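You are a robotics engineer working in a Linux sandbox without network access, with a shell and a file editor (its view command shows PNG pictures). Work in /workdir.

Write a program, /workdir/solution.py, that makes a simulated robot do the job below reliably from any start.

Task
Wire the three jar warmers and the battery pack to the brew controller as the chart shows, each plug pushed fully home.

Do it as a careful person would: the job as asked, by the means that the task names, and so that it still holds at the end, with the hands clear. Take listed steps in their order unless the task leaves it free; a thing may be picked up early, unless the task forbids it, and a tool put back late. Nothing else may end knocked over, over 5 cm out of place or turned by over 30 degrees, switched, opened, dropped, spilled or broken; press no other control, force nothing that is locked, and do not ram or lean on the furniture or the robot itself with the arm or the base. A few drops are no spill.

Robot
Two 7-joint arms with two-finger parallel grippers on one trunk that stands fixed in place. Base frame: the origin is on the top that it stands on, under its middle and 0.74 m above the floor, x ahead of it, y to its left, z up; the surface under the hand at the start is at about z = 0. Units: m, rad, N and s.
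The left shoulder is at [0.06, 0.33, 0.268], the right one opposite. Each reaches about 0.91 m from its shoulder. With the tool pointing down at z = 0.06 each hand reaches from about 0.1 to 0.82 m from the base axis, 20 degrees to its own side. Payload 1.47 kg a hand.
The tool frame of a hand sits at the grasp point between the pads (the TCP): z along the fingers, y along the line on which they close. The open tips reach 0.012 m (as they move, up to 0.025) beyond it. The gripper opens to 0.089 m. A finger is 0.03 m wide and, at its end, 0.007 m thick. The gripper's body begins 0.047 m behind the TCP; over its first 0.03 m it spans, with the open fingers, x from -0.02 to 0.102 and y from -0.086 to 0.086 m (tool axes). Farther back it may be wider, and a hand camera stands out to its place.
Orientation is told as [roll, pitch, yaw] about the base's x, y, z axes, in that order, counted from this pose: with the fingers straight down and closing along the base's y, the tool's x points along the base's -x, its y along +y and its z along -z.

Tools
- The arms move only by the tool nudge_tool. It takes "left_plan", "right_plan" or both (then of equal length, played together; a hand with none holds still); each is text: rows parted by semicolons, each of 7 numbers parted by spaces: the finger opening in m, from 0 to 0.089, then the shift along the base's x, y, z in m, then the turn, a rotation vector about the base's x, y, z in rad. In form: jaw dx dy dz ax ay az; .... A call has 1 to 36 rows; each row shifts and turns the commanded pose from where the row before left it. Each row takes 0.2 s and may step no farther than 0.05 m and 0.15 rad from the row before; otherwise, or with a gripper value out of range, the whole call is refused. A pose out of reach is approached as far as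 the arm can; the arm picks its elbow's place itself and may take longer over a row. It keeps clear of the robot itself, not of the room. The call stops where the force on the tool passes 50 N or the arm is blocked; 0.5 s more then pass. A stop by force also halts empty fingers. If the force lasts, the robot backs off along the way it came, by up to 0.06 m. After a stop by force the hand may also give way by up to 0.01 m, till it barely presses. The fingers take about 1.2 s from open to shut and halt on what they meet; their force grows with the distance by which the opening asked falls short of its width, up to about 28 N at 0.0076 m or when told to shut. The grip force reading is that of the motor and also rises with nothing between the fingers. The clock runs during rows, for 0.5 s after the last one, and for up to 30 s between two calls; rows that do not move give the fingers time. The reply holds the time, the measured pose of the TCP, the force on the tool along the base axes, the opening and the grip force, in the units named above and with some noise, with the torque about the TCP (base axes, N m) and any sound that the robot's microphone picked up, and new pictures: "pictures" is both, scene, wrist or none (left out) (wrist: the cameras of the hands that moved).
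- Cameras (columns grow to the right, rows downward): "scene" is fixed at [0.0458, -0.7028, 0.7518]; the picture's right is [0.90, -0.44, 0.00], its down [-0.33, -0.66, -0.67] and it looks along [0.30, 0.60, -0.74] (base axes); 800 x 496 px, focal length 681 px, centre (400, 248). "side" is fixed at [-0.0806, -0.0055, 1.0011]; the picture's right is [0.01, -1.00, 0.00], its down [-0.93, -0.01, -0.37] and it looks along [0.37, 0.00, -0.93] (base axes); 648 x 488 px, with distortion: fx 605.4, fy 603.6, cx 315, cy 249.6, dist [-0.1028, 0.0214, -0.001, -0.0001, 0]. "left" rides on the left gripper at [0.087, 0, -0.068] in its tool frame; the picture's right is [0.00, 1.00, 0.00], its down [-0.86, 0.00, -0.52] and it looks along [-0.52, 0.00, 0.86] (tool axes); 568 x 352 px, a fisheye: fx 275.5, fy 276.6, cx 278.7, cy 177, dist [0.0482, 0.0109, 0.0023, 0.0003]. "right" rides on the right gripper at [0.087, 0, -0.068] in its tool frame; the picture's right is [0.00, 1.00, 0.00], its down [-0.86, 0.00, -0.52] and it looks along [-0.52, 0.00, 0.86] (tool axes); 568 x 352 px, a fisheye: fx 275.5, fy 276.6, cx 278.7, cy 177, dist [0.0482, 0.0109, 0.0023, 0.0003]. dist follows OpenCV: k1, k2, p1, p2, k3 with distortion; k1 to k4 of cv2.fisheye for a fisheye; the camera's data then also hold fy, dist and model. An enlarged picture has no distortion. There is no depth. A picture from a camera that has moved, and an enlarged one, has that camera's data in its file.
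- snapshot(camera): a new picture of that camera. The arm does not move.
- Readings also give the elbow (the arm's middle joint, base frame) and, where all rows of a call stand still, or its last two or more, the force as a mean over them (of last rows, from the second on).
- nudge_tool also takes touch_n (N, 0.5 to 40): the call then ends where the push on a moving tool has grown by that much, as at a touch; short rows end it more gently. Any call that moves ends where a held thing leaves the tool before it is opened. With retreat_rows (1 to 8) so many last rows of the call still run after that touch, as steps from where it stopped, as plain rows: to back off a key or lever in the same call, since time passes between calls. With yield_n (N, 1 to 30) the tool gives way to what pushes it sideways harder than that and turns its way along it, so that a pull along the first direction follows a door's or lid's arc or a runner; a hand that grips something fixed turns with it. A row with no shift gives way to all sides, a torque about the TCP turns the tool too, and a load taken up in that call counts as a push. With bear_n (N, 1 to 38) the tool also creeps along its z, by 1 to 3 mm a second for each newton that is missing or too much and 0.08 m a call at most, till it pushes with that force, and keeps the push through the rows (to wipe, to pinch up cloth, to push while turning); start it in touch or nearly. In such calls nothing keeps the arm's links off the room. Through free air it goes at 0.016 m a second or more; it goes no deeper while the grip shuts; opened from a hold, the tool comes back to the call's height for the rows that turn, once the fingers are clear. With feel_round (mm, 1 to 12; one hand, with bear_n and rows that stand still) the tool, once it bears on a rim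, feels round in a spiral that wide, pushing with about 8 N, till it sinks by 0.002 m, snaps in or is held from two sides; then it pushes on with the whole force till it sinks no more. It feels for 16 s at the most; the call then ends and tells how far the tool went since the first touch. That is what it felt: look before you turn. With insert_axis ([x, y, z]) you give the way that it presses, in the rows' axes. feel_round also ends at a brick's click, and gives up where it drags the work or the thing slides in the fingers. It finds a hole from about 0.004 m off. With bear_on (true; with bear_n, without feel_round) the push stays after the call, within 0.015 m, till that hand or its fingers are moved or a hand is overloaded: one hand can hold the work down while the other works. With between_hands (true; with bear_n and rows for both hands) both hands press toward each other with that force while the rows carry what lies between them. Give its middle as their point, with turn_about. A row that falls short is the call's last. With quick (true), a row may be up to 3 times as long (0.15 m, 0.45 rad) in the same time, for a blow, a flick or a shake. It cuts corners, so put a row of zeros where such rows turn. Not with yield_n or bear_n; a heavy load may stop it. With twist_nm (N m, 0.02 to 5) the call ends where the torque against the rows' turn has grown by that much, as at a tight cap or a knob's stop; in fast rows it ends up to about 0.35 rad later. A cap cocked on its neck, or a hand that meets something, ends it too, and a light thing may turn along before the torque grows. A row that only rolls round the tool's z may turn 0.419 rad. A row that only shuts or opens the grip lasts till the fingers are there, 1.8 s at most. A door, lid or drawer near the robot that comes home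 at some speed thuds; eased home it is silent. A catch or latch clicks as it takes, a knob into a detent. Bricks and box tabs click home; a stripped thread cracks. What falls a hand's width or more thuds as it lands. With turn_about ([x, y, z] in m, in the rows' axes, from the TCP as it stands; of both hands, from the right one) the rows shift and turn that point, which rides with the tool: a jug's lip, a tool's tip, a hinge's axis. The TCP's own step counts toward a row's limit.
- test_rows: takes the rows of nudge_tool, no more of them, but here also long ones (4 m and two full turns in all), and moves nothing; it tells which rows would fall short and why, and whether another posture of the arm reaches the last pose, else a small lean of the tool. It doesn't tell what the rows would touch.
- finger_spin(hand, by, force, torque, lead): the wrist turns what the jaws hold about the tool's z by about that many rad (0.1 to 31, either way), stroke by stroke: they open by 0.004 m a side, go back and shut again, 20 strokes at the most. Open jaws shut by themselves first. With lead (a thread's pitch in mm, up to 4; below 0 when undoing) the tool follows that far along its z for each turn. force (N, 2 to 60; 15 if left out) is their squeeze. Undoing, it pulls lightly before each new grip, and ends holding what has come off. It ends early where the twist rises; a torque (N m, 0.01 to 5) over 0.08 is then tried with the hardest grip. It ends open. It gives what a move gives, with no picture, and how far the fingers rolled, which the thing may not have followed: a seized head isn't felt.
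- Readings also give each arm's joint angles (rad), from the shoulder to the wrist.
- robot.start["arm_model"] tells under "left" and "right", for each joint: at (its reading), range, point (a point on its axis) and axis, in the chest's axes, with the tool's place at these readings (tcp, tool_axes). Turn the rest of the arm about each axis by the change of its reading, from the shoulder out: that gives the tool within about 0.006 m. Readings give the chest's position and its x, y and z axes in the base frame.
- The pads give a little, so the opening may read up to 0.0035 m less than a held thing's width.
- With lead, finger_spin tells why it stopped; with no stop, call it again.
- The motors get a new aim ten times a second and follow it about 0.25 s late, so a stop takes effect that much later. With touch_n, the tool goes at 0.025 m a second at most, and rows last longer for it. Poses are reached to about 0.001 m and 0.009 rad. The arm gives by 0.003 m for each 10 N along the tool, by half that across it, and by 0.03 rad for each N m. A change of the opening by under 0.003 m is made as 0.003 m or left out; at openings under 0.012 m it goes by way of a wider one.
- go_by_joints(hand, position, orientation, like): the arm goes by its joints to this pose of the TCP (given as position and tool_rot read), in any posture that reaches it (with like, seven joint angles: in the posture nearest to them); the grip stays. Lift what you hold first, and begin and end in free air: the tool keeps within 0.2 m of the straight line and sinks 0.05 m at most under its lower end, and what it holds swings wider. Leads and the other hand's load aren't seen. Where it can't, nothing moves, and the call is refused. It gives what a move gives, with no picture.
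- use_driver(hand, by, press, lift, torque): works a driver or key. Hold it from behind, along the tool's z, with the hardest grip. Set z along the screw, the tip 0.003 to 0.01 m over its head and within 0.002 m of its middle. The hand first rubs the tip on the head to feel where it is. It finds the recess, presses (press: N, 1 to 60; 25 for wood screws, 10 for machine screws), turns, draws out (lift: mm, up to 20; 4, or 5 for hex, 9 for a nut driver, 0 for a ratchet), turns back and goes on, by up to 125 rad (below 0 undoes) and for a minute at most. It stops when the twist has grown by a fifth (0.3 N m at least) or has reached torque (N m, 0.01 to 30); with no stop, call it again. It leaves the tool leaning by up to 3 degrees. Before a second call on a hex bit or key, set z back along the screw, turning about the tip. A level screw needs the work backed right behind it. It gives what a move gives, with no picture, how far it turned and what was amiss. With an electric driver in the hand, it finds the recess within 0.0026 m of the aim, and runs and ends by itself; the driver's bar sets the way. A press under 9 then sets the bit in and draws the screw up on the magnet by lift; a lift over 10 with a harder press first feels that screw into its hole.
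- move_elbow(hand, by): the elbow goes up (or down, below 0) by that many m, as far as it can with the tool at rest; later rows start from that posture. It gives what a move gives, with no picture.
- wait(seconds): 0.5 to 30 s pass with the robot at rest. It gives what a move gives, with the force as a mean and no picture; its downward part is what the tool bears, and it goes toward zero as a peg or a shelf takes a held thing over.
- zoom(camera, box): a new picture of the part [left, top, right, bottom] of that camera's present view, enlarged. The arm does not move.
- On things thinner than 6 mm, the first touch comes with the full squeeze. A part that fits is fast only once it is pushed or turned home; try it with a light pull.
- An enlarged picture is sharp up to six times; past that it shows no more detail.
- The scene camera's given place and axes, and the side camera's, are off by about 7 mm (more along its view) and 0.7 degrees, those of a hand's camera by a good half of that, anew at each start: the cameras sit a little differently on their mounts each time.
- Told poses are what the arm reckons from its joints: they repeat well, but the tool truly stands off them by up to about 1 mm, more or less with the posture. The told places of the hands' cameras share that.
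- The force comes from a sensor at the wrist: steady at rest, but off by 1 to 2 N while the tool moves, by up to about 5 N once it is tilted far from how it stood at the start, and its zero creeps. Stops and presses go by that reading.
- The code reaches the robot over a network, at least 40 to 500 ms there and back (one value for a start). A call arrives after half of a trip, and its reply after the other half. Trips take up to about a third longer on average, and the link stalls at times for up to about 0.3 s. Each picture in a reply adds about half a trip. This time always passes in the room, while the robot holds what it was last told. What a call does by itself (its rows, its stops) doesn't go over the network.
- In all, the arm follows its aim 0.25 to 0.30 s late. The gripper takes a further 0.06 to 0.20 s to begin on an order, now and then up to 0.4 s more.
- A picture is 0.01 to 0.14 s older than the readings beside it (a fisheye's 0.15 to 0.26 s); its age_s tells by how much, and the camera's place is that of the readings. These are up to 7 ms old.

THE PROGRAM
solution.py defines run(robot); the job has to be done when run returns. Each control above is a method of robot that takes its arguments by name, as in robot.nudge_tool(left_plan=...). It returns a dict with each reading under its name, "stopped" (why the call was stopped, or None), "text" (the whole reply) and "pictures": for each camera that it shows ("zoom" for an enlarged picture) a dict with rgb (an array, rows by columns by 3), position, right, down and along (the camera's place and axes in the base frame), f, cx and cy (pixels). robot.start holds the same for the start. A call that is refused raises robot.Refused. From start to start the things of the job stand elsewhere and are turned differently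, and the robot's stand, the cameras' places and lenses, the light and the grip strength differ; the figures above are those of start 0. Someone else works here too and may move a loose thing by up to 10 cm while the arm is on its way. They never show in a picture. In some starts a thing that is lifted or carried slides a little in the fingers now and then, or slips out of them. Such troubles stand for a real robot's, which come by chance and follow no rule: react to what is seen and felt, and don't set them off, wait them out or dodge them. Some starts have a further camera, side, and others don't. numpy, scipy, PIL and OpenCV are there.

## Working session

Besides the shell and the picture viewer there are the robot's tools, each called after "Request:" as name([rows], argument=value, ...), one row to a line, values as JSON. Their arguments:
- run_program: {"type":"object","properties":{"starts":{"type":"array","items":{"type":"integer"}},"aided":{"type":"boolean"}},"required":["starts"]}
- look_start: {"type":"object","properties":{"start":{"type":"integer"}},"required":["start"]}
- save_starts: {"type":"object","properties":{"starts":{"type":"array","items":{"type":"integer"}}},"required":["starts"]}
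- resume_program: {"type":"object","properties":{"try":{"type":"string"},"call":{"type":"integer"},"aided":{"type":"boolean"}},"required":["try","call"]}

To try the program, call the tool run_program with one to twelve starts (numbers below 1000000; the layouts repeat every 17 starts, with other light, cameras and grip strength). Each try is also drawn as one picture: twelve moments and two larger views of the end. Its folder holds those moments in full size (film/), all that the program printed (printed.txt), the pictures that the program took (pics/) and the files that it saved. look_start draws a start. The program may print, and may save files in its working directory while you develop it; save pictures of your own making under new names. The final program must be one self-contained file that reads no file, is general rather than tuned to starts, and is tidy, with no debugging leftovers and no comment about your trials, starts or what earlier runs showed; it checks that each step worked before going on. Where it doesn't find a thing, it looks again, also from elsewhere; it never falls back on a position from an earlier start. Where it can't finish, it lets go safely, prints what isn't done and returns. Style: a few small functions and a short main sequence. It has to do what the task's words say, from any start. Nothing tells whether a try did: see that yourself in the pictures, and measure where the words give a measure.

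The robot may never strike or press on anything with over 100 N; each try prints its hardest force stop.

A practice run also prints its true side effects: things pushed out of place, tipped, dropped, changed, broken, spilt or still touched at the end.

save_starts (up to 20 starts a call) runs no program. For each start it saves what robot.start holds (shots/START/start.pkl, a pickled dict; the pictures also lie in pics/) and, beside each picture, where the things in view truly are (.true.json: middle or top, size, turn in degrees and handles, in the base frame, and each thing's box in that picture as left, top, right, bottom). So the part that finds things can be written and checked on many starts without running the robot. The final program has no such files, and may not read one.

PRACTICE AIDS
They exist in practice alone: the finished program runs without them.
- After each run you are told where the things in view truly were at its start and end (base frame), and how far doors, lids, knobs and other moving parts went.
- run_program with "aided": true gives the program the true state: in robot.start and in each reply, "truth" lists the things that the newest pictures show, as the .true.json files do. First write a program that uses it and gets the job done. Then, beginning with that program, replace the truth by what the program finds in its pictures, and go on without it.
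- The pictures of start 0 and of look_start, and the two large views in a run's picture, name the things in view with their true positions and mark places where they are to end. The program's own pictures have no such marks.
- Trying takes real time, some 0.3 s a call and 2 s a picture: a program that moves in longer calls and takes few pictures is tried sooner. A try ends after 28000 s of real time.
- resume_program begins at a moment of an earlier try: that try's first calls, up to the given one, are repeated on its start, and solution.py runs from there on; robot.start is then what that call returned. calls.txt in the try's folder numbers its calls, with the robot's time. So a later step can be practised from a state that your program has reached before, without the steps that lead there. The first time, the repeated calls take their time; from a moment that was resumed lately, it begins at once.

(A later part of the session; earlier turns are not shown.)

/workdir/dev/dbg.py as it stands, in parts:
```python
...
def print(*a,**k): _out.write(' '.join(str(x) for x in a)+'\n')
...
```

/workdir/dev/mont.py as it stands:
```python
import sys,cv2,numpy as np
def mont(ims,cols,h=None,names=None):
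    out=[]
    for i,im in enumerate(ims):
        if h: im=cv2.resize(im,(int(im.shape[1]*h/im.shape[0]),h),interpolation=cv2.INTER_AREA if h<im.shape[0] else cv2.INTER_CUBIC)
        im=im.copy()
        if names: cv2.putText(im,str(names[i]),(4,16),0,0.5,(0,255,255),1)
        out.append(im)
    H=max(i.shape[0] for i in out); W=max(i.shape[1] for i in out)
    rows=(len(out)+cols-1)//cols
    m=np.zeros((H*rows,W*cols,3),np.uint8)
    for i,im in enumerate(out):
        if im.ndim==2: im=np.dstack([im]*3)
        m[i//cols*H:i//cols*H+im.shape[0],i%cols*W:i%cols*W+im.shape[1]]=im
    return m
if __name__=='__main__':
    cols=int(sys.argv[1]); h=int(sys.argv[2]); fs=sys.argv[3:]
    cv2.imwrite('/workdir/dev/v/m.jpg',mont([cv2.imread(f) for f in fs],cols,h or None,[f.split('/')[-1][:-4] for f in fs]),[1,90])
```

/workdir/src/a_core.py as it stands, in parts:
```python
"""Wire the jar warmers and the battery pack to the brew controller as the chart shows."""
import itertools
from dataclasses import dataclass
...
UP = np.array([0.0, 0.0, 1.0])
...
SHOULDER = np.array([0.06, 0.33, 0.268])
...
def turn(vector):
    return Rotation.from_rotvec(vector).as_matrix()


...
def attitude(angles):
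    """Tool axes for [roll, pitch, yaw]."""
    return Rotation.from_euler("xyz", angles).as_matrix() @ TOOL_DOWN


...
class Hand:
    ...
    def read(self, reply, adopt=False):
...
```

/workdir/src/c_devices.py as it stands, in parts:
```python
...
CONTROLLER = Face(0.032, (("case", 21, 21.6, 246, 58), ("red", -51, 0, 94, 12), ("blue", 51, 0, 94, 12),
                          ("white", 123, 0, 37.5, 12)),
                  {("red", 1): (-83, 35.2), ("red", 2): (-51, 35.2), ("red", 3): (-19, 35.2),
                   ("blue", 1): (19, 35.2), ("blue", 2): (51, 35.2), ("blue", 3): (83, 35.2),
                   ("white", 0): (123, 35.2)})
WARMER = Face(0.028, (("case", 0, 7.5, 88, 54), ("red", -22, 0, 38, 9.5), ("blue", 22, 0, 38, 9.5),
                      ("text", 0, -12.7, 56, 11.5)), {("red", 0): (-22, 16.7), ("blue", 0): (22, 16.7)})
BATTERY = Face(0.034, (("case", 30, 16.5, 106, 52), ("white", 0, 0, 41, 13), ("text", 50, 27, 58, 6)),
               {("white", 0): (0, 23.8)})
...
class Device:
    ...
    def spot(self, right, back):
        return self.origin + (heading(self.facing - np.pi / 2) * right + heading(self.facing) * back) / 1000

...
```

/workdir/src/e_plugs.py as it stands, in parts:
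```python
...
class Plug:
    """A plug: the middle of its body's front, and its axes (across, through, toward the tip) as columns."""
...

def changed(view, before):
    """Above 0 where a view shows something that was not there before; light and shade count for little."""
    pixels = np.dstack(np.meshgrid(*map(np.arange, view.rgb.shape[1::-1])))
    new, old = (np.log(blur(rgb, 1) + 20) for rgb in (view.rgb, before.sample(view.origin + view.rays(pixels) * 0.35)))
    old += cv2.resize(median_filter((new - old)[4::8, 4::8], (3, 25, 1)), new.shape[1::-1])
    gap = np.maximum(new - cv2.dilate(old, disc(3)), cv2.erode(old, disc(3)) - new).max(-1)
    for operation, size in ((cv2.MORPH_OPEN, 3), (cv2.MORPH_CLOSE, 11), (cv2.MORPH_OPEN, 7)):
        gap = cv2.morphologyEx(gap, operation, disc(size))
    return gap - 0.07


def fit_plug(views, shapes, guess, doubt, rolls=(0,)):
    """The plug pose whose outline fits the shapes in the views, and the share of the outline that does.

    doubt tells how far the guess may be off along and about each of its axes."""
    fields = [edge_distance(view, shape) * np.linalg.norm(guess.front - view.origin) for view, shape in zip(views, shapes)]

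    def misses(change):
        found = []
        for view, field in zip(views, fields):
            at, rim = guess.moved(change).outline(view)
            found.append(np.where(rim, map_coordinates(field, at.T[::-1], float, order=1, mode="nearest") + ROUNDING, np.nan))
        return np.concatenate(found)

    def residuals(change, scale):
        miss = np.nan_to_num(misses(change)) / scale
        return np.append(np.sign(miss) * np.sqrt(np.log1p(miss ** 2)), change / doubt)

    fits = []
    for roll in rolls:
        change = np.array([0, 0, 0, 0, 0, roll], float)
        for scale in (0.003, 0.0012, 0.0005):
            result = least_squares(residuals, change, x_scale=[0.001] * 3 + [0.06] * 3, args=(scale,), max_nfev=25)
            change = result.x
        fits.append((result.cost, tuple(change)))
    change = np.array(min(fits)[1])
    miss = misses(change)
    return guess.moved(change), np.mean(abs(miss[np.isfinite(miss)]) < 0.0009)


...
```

View /workdir/dev/v/m.jpg

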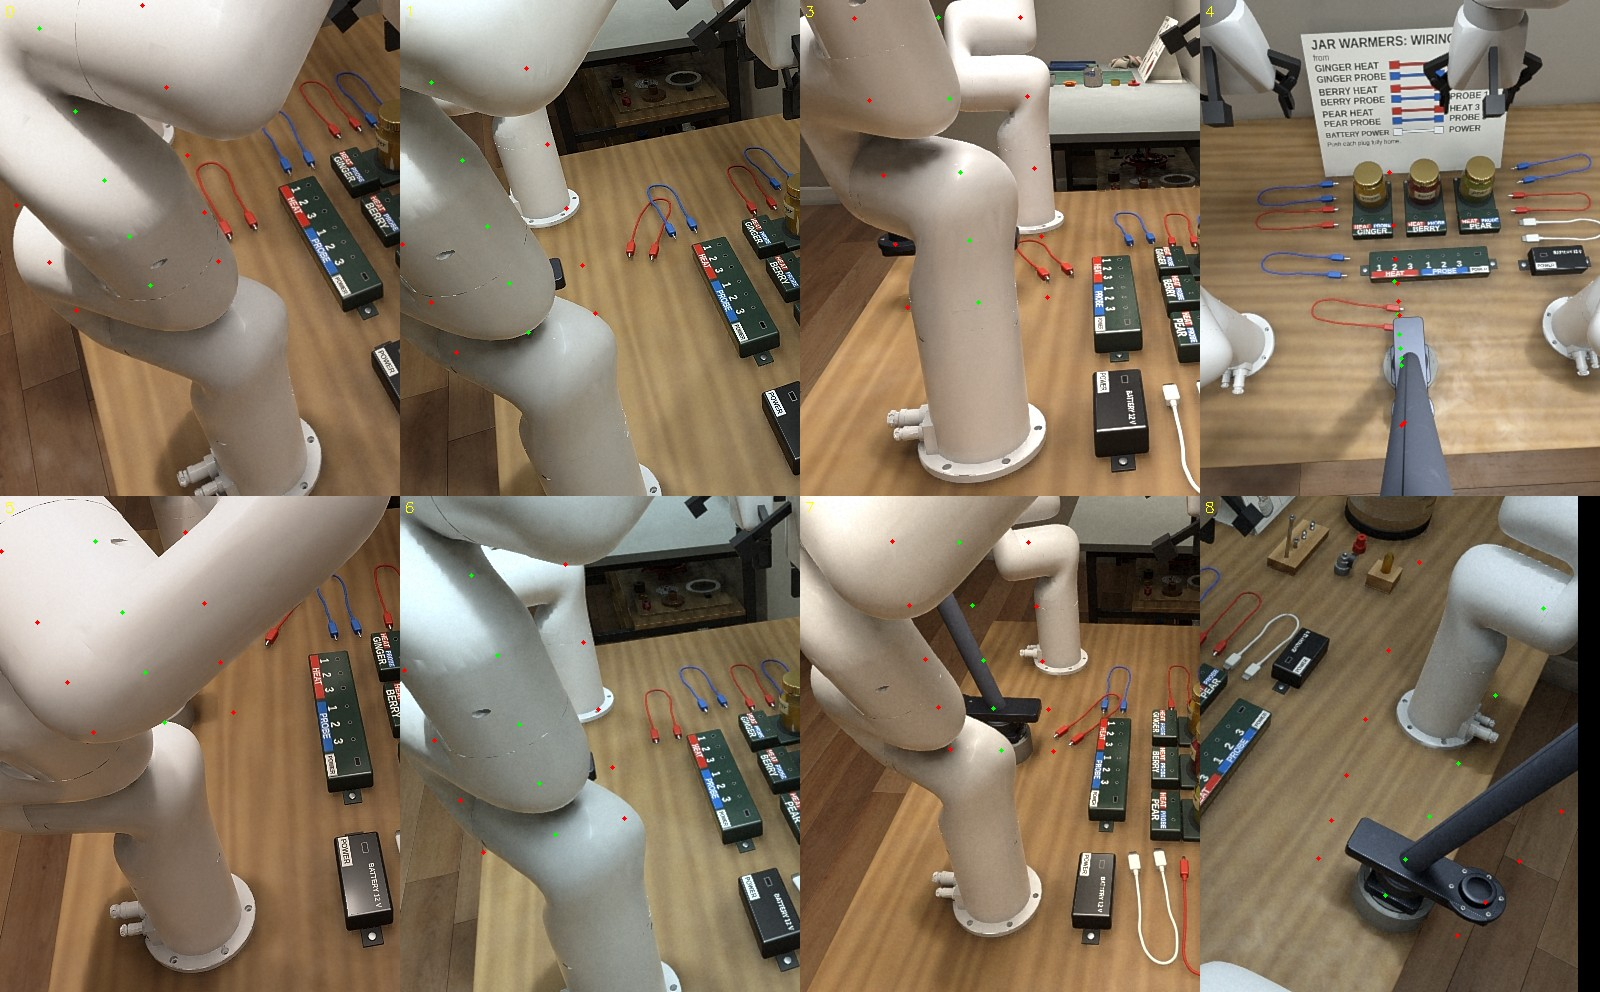

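```bash
cd /workdir
mkdir -p old && mv src/g_take.py old/g_take_v1.py
python - <<'EOF'
p='/workdir/src/e_plugs.py'; s=open(p).read()
a=s.index('def changed'); b=s.index('def fit_plug')
s=s[:a]+s[b:]
open(p,'w').write(s)
EOF
cat > src/g_room.py <<'EOF'


# ---------------------------------------------------------------- room for the hand

TIP = np.array([0.015, 0, 0.025])     # a corner of the nearly shut fingers in the tool frame
LEAN = 0.58                           # between the fingers and a plug that is held for plugging in
HULL = np.array([(x, y * side, z, radius) for side in (1, -1) for x, y, z, radius in (     # balls that cover the hand
    (-11.5, 12.5, 21, 3.5), (11.5, 12.5, 21, 3.5), (-8, 16, 9, 7), (8, 16, 9, 7), (-8, 16, -3, 7), (8, 16, -3, 7),
    (0, 22, -18, 15), (0, 46, -40, 14), (4, 27, -75, 30), (0, 15, -120, 40), (0, 0, -180, 45), (0, 0, -250, 55),
    (89, 0, -80, 21), (62, 0, -102, 12), (-40, 0, -100, 20))]) / 1000
ROBOT_POSTS = [(0, 0, 0.055, 0.11), (0.055, 0, 0.035, 0.11), (-0.03, 0, 0.04, 0.5), (0.06, 0.33, 0.075, 0.4),
               (0.06, -0.33, 0.075, 0.4)]


def post(point, radius, top):
    return (*point[:2], radius, top)


def fixed_posts(devices):
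    """Upright posts (x, y, radius, top) that cover the robot's foot, the devices, the jars and the leaning chart."""
    posts, warmers = list(ROBOT_POSTS), devices[2:]
    for device in devices:
        _, right, back, width, depth = device.face.boxes[0]
        posts += [post(device.spot(right + shift, back), depth / 2000, device.face.height - 0.004)
                  for shift in np.linspace(-1, 1, 9) * (width - depth) / 2]
    for warmer in warmers:
        posts.append(post(warmer.spot(0, 72), 0.031, 0.105))
        posts += [post(warmer.spot(right, 125 + 0.4 * top), 0.02, top / 1000 + 0.03)
                  for right in range(-100, 101, 20) for top in range(0, 271, 30)]
    return posts


def clearance(pose, posts):
    """How near the hand comes to the posts."""
    balls, posts = pose[0] + HULL[:, :3] @ attitude(pose[1]).T, np.array(posts)
    beside = np.linalg.norm(balls[:, None, :2] - posts[:, :2], axis=2) - posts[:, 2]
    return (np.hypot(np.maximum(beside, 0), np.maximum(balls[:, 2:] - posts[:, 3], 0)) - HULL[:, 3:]).min()


def grip(colour, lean, front, quarters=0):
    """A plug in the tool frame, its tip leaning toward the camera and the fingers on its sides or faces."""
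    return Plug(colour, front, turn([0, lean, 0]) @ turn(UP * (quarters - 1) * np.pi / 2))


def plugging_grip(colour, quarters=0):
    """The grip that leaves the front of a plug standing out past the fingertips."""
    return grip(colour, LEAN, TIP * [0.2, 1, 1] + turn([0, LEAN, 0]) @ UP * 0.0106, quarters)


def upright(held, socket, yaw):
    """The tool pose at which a held plug stands home in a socket."""
    angles = np.array([0, -np.arctan2(*held.axes[::2, 2]), yaw])
    return socket - attitude(angles) @ held.front, angles


# ---------------------------------------------------------------- the order of work

@dataclass(eq=False)
class Wire:
    name: str
    colour: str
    sockets: tuple
    facing: float

    def posts(self):
        return [post(socket, 0.009, socket[2] + 0.045) for socket in self.sockets]


def approach(hand, wire, end, posts):
    """How awkward it is for a hand to plug in one end of a wire, and the best yaw for that."""
    socket, options = wire.sockets[end], []
    reach = socket - SHOULDER * [1, hand.side, 1]
    bearing = np.arctan2(reach[1], reach[0]) * hand.side
    for swing in (0, np.pi) if wire.colour == "white" else np.radians(np.arange(-50, 51 if end == 0 else 91, 5)):
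        yaw = wire.facing + swing * hand.side
        room = clearance(upright(plugging_grip(wire.colour), socket, yaw), posts)
        options.append((abs(swing) + 1000 * max(0.006 - room, 0) + 30 * max(0.025 - room, 0)
                        + 30 * max(0.65 + bearing - swing, 0) + 100 * max(np.linalg.norm(reach[:2]) - 0.6, 0), yaw))
    return min(options)


def planner(hands, wires, posts):
    """A function that ranks the wires left after those done: (cost of all the rest, wire, [(hand, yaw) per end])."""
    @functools.cache
    def ranking(done):
        standing, ranked = posts + [p for wire in done for p in wire.posts()], []
        for wire in wires:
            if wire not in done:
                rest = ranking(done | {wire})
                for pair in (hands, hands[::-1]):
                    costs, yaws = zip(*(approach(hand, wire, end, standing + wire.posts()[:end])
                                        for end, hand in enumerate(pair)))
                    ranked.append((sum(costs) + (rest[0][0] if rest else 0), wire, list(zip(pair, yaws))))
        return sorted(ranked, key=lambda option: option[0])
    return ranking
EOF
sed -i 's/^import itertools/import functools/' src/a_core.py
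cat > dev/fake.py <<'EOF'
from off import *
class FH:
    def __init__(s,side): s.side=side; s.name='left' if side==1 else 'right'
def layout(X0,Y0):
    o=np.array([X0,Y0,0.]); ds=[]
    for f,d in ((CONTROLLER,(0,0)),(BATTERY,(0,-.258)),(WARMER,(.1145,.097)),(WARMER,(.1145,-.021)),(WARMER,(.1145,-.139))):
        D=Device(f,o+[*d,f.height],0.); D.sockets={k:D.spot(*a) for k,a in f.sockets.items()}; ds.append(D)
    wires=[Wire(f'{"LMR"[k]}-{c}{n}',c,(ds[2+k].sockets[c,0],ds[0].sockets[c,n]),0.) for k,n in enumerate((2,1,3)) for c in('red','blue')]
    wires.append(Wire('power','white',(ds[0].sockets['white',0],ds[1].sockets['white',0]),0.))
    return ds,wires
LAY=[(.184,-.029),(.234,-.029),(.284,-.029),(.234,.021),(.184,-.129),(.284,-.079)]
if __name__=='__main__':
    for X0,Y0 in LAY:
        ds,wires=layout(X0,Y0); t=time.time()
        P=fixed_posts(ds); rank=planner([FH(1),FH(-1)],wires,P); done=frozenset()
        print(X0,Y0,len(P),round(rank(done)[0][0],2),round(time.time()-t,1))
        while rank(done):
            c,w,how=rank(done)[0]; st=P+[p for x in done for p in x.posts()]
            print('  ',w.name,[(h.name[0],round(np.degrees(y)),round(1000*clearance(upright(plugging_grip(w.colour),w.sockets[e],y),st[:5]+st[50:]+w.posts()[:e]))) for e,(h,y) in enumerate(how)],end=''); done|={w}
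        print()
EOF
cd dev && python fake.py
```

```text
0.184 -0.029 383 15.6 26.5
   power [('l', 0, 48), ('r', -180, 63)]   R-blue3 [('l', 0, 12), ('r', -5, 7)]   L-blue2 [('l', 0, 12), ('r', -65, 7)]   M-blue1 [('l', -5, 8), ('r', -65, 7)]   R-red3 [('l', -5, 7), ('r', -25, 8)]   L-red2 [('l', 0, 7), ('r', -65, 7)]   M-red1 [('l', 0, 7), ('r', -65, 7)]
0.234 -0.029 383 15.69 26.8
   power [('l', 0, 58), ('r', -180, 63)]   R-blue3 [('l', 0, 12), ('r', -5, 7)]   L-blue2 [('l', 0, 12), ('r', -65, 7)]   M-blue1 [('l', -5, 8), ('r', -65, 7)]   R-red3 [('l', -5, 7), ('r', -10, 6)]   L-red2 [('l', 0, 7), ('r', -65, 7)]   M-red1 [('l', 0, 7), ('r', -65, 7)]
0.284 -0.029 383 17.74 27.4
   power [('l', 0, 80), ('r', -180, 63)]   R-blue3 [('r', -35, 8), ('l', -5, 7)]   L-blue2 [('l', 0, 12), ('r', -65, 7)]   M-blue1 [('l', -5, 8), ('r', -65, 7)]   R-red3 [('l', -5, 7), ('r', -10, 6)]   L-red2 [('l', 0, 7), ('r', -65, 7)]   M-red1 [('l', 0, 7), ('r', -65, 7)]
0.234 0.021 383 17.52 26.8
   L-red2 [('r', 0, 12), ('l', 0, 55)]   R-red3 [('r', 0, 12), ('l', 65, 7)]   power [('l', 0, 74), ('r', -180, 63)]   R-blue3 [('l', 0, 7), ('r', -5, 7)]   L-blue2 [('l', 0, 7), ('r', -65, 7)]   M-blue1 [('l', -5, 8), ('r', -90, 4)]   M-red1 [('l', 0, 7), ('r', -65, 7)]
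0.184 -0.129 383 49.98 27.0
   R-blue3 [('r', -30, 9), ('l', -10, 14)]   power [('l', 180, -21), ('r', -180, 63)]   R-red3 [('r', -35, 12), ('l', 0, 46)]   L-red2 [('l', 0, 12), ('r', -65, 7)]   L-blue2 [('l', 0, 7), ('r', -65, 7)]   M-blue1 [('l', -5, 8), ('r', -90, 4)]   M-red1 [('l', 0, 7), ('r', -65, 7)]
0.284 -0.079 383 18.71 27.0
   L-red2 [('l', 0, 12), ('r', 0, 82)]   power [('l', 0, 39), ('r', -180, 63)]   R-blue3 [('r', -35, 8), ('l', -5, 7)]   R-red3 [('r', -35, 12), ('l', 65, 7)]   L-blue2 [('l', 0, 7), ('r', -65, 7)]   M-blue1 [('l', -5, 8), ('r', -90, 4)]   M-red1 [('l', 0, 7), ('r', -65, 7)]
```

```bash
cd /workdir
python - <<'EOF'
p='/workdir/src/g_room.py'; s=open(p).read()
a=s.index('def fixed_posts'); b=s.index('def clearance')
s=s[:a]+'''def fixed_posts(warmers):
    """Upright posts (x, y, radius, top) that cover the robot's feet, the jars and the chart leaning behind them."""
    posts = list(ROBOT_POSTS)
    for warmer in warmers:
        posts.append(post(warmer.spot(0, 72), 0.031, 0.105))
        posts += [post(warmer.spot(right, 125 + 0.4 * top), 0.02, top / 1000 + 0.03)
                  for right in range(-100, 101, 20) for top in range(0, 271, 30)]
    return posts


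'''+s[b:]
a=s.index('@dataclass(eq=False)')
s=s[:a]+'''@dataclass(eq=False)
class Wire:
    name: str
    colour: str
    sockets: tuple
    facing: float


@dataclass
class Step:
    """How one plug goes in: where, by which hand, at which yaw, and whether the fingers are on its faces."""
    socket: np.ndarray
    hand: Hand
    yaw: float
    quarters: int


def planner(hands, wires, posts):
    """A function that ranks the ways to go on after some wires are done: (cost of all the rest, wire, steps)."""

    @functools.cache
    def options(wire, end, hand):
        """For each swing of the hand: its cost to the arm, and the room to fixed things and to each socket's plug."""
        swings = np.radians(np.arange(0, 271, 90) if wire.colour == "white" else np.arange(-40, 91, 5))
        poses = [upright(plugging_grip(wire.colour), wire.sockets[end], wire.facing + hand.side * s) for s in swings]
        wrists = np.array([p - 0.25 * attitude(a)[:, 2] for p, a in poses]) * [1, hand.side, 1] - SHOULDER
        free = swings - np.arctan2(wrists[:, 1], wrists[:, 0])
        costs = (abs(swings) / 2 + 20 * np.maximum(0.65 - free, 0) + 50 * np.maximum(free - 6.1, 0)
                 + 1000 * np.maximum(np.linalg.norm(wrists, axis=1) - 0.63, 0))
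        rooms = {(other, k): np.array([clearance(pose, [post(socket, 0.009, socket[2] + 0.05)]) for pose in poses])
                 for other in wires for k, socket in enumerate(other.sockets)}
        return swings, costs, np.array([clearance(pose, posts) for pose in poses]), rooms

    def best_step(wire, end, hand, plugged, first):
        swings, costs, room, rooms = options(wire, end, hand)
        room = np.min([room] + [rooms[key] for key in plugged], 0)
        costs = costs + 1000 * np.maximum(0.004 - room, 0) + 30 * np.maximum(0.02 - room, 0) + 99 * (swings > 1.6) * first
        swing = swings[costs.argmin()]
        quarters = round(swing / (np.pi / 2)) % 2 if wire.colour == "white" else 0
        return costs.min(), Step(wire.sockets[end], hand, wire.facing + hand.side * swing, quarters)

    @functools.cache
    def ranking(done):
        plugged, ranked = [(wire, end) for wire in done for end in (0, 1)], []
        for wire in (wire for wire in wires if wire not in done):
            rest = ranking(done | {wire})
            later = rest[0][0] + 3 * (wire.colour == "white") if rest else 0
            for end in (0, 1) if wire.colour == "white" else (0,):
                for first, second in (hands, hands[::-1]):
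                    costs, steps = zip(best_step(wire, end, first, plugged, True),
                                       best_step(wire, 1 - end, second, plugged + [(wire, end)], False))
                    ranked.append((sum(costs) + later, wire, steps))
        return sorted(ranked, key=lambda option: option[0])

    return ranking
'''
open(p,'w').write(s)
p='/workdir/dev/fake.py'; s=open(p).read()
a=s.index("if __name__")
s=s[:a]+'''if __name__=='__main__':
    for X0,Y0 in LAY:
        ds,wires=layout(X0,Y0); t=time.time()
        P=fixed_posts(ds[2:]); rank=planner([FH(1),FH(-1)],wires,P); done=frozenset()
        print(X0,Y0,len(P),round(rank(done)[0][0],2),round(time.time()-t,1))
        while rank(done):
            c,w,how=rank(done)[0]; st=P+[post(s,.009,s[2]+.05) for x in done for s in x.sockets]
            print('  ',w.name,[(s.hand.name[0],round(np.degrees(s.yaw)),round(1000*clearance(upright(plugging_grip(w.colour),s.socket,s.yaw),st+[post(how[0].socket,.009,.08)][:e]))) for e,s in enumerate(how)],end=''); done|={w}
        print()
'''
open(p,'w').write(s)
EOF
cd dev && python fake.py | tr -d "' "
```

```text
0.184-0.0293387.860.8
R-blue3[(l,0,12),(r,0,56)]L-blue2[(l,0,12),(r,-50,4)]M-blue1[(l,-10,10),(r,-50,4)]R-red3[(l,-5,9),(r,-25,8)]L-red2[(l,-10,12),(r,-50,4)]M-red1[(l,0,6),(r,-50,4)]power[(r,-90,17),(l,0,4)]
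0.234-0.0293387.640.8
M-blue1[(l,0,12),(r,0,41)]L-blue2[(r,0,12),(l,50,4)]R-blue3[(r,0,12),(l,50,4)]R-red3[(l,-5,9),(r,-5,5)]L-red2[(l,-10,12),(r,-50,4)]M-red1[(l,0,6),(r,-50,4)]power[(r,-90,17),(l,0,4)]
0.284-0.0293387.750.6
M-blue1[(l,0,12),(r,0,74)]L-blue2[(r,0,12),(l,50,4)]R-blue3[(r,-5,11),(l,50,4)]R-red3[(l,-5,9),(r,-5,5)]L-red2[(l,-5,9),(r,-50,4)]M-red1[(l,0,6),(r,-50,4)]power[(r,-90,17),(l,0,4)]
0.2340.0213387.670.6
M-blue1[(l,0,12),(r,0,29)]L-blue2[(r,0,12),(l,50,4)]L-red2[(r,-10,12),(l,0,22)]M-red1[(l,-10,12),(r,-50,4)]R-red3[(r,0,12),(l,90,4)]R-blue3[(r,5,9),(l,50,4)]power[(r,-90,17),(l,0,4)]
0.184-0.12933813.280.6
R-blue3[(l,-20,9),(r,-15,27)]L-blue2[(l,0,12),(r,-50,4)]power[(r,-90,16),(l,270,5)]M-blue1[(l,-10,10),(r,-50,4)]R-red3[(l,-5,7),(r,-5,5)]L-red2[(l,-10,12),(r,-50,4)]M-red1[(l,0,6),(r,-50,4)]
0.284-0.0793387.780.6
R-blue3[(l,0,12),(r,0,71)]L-blue2[(l,0,12),(r,-50,4)]M-blue1[(l,-10,10),(r,-50,4)]R-red3[(l,-5,9),(r,-5,5)]L-red2[(l,-10,12),(r,-50,4)]M-red1[(l,0,6),(r,-50,4)]power[(r,-90,17),(l,0,4)]
```

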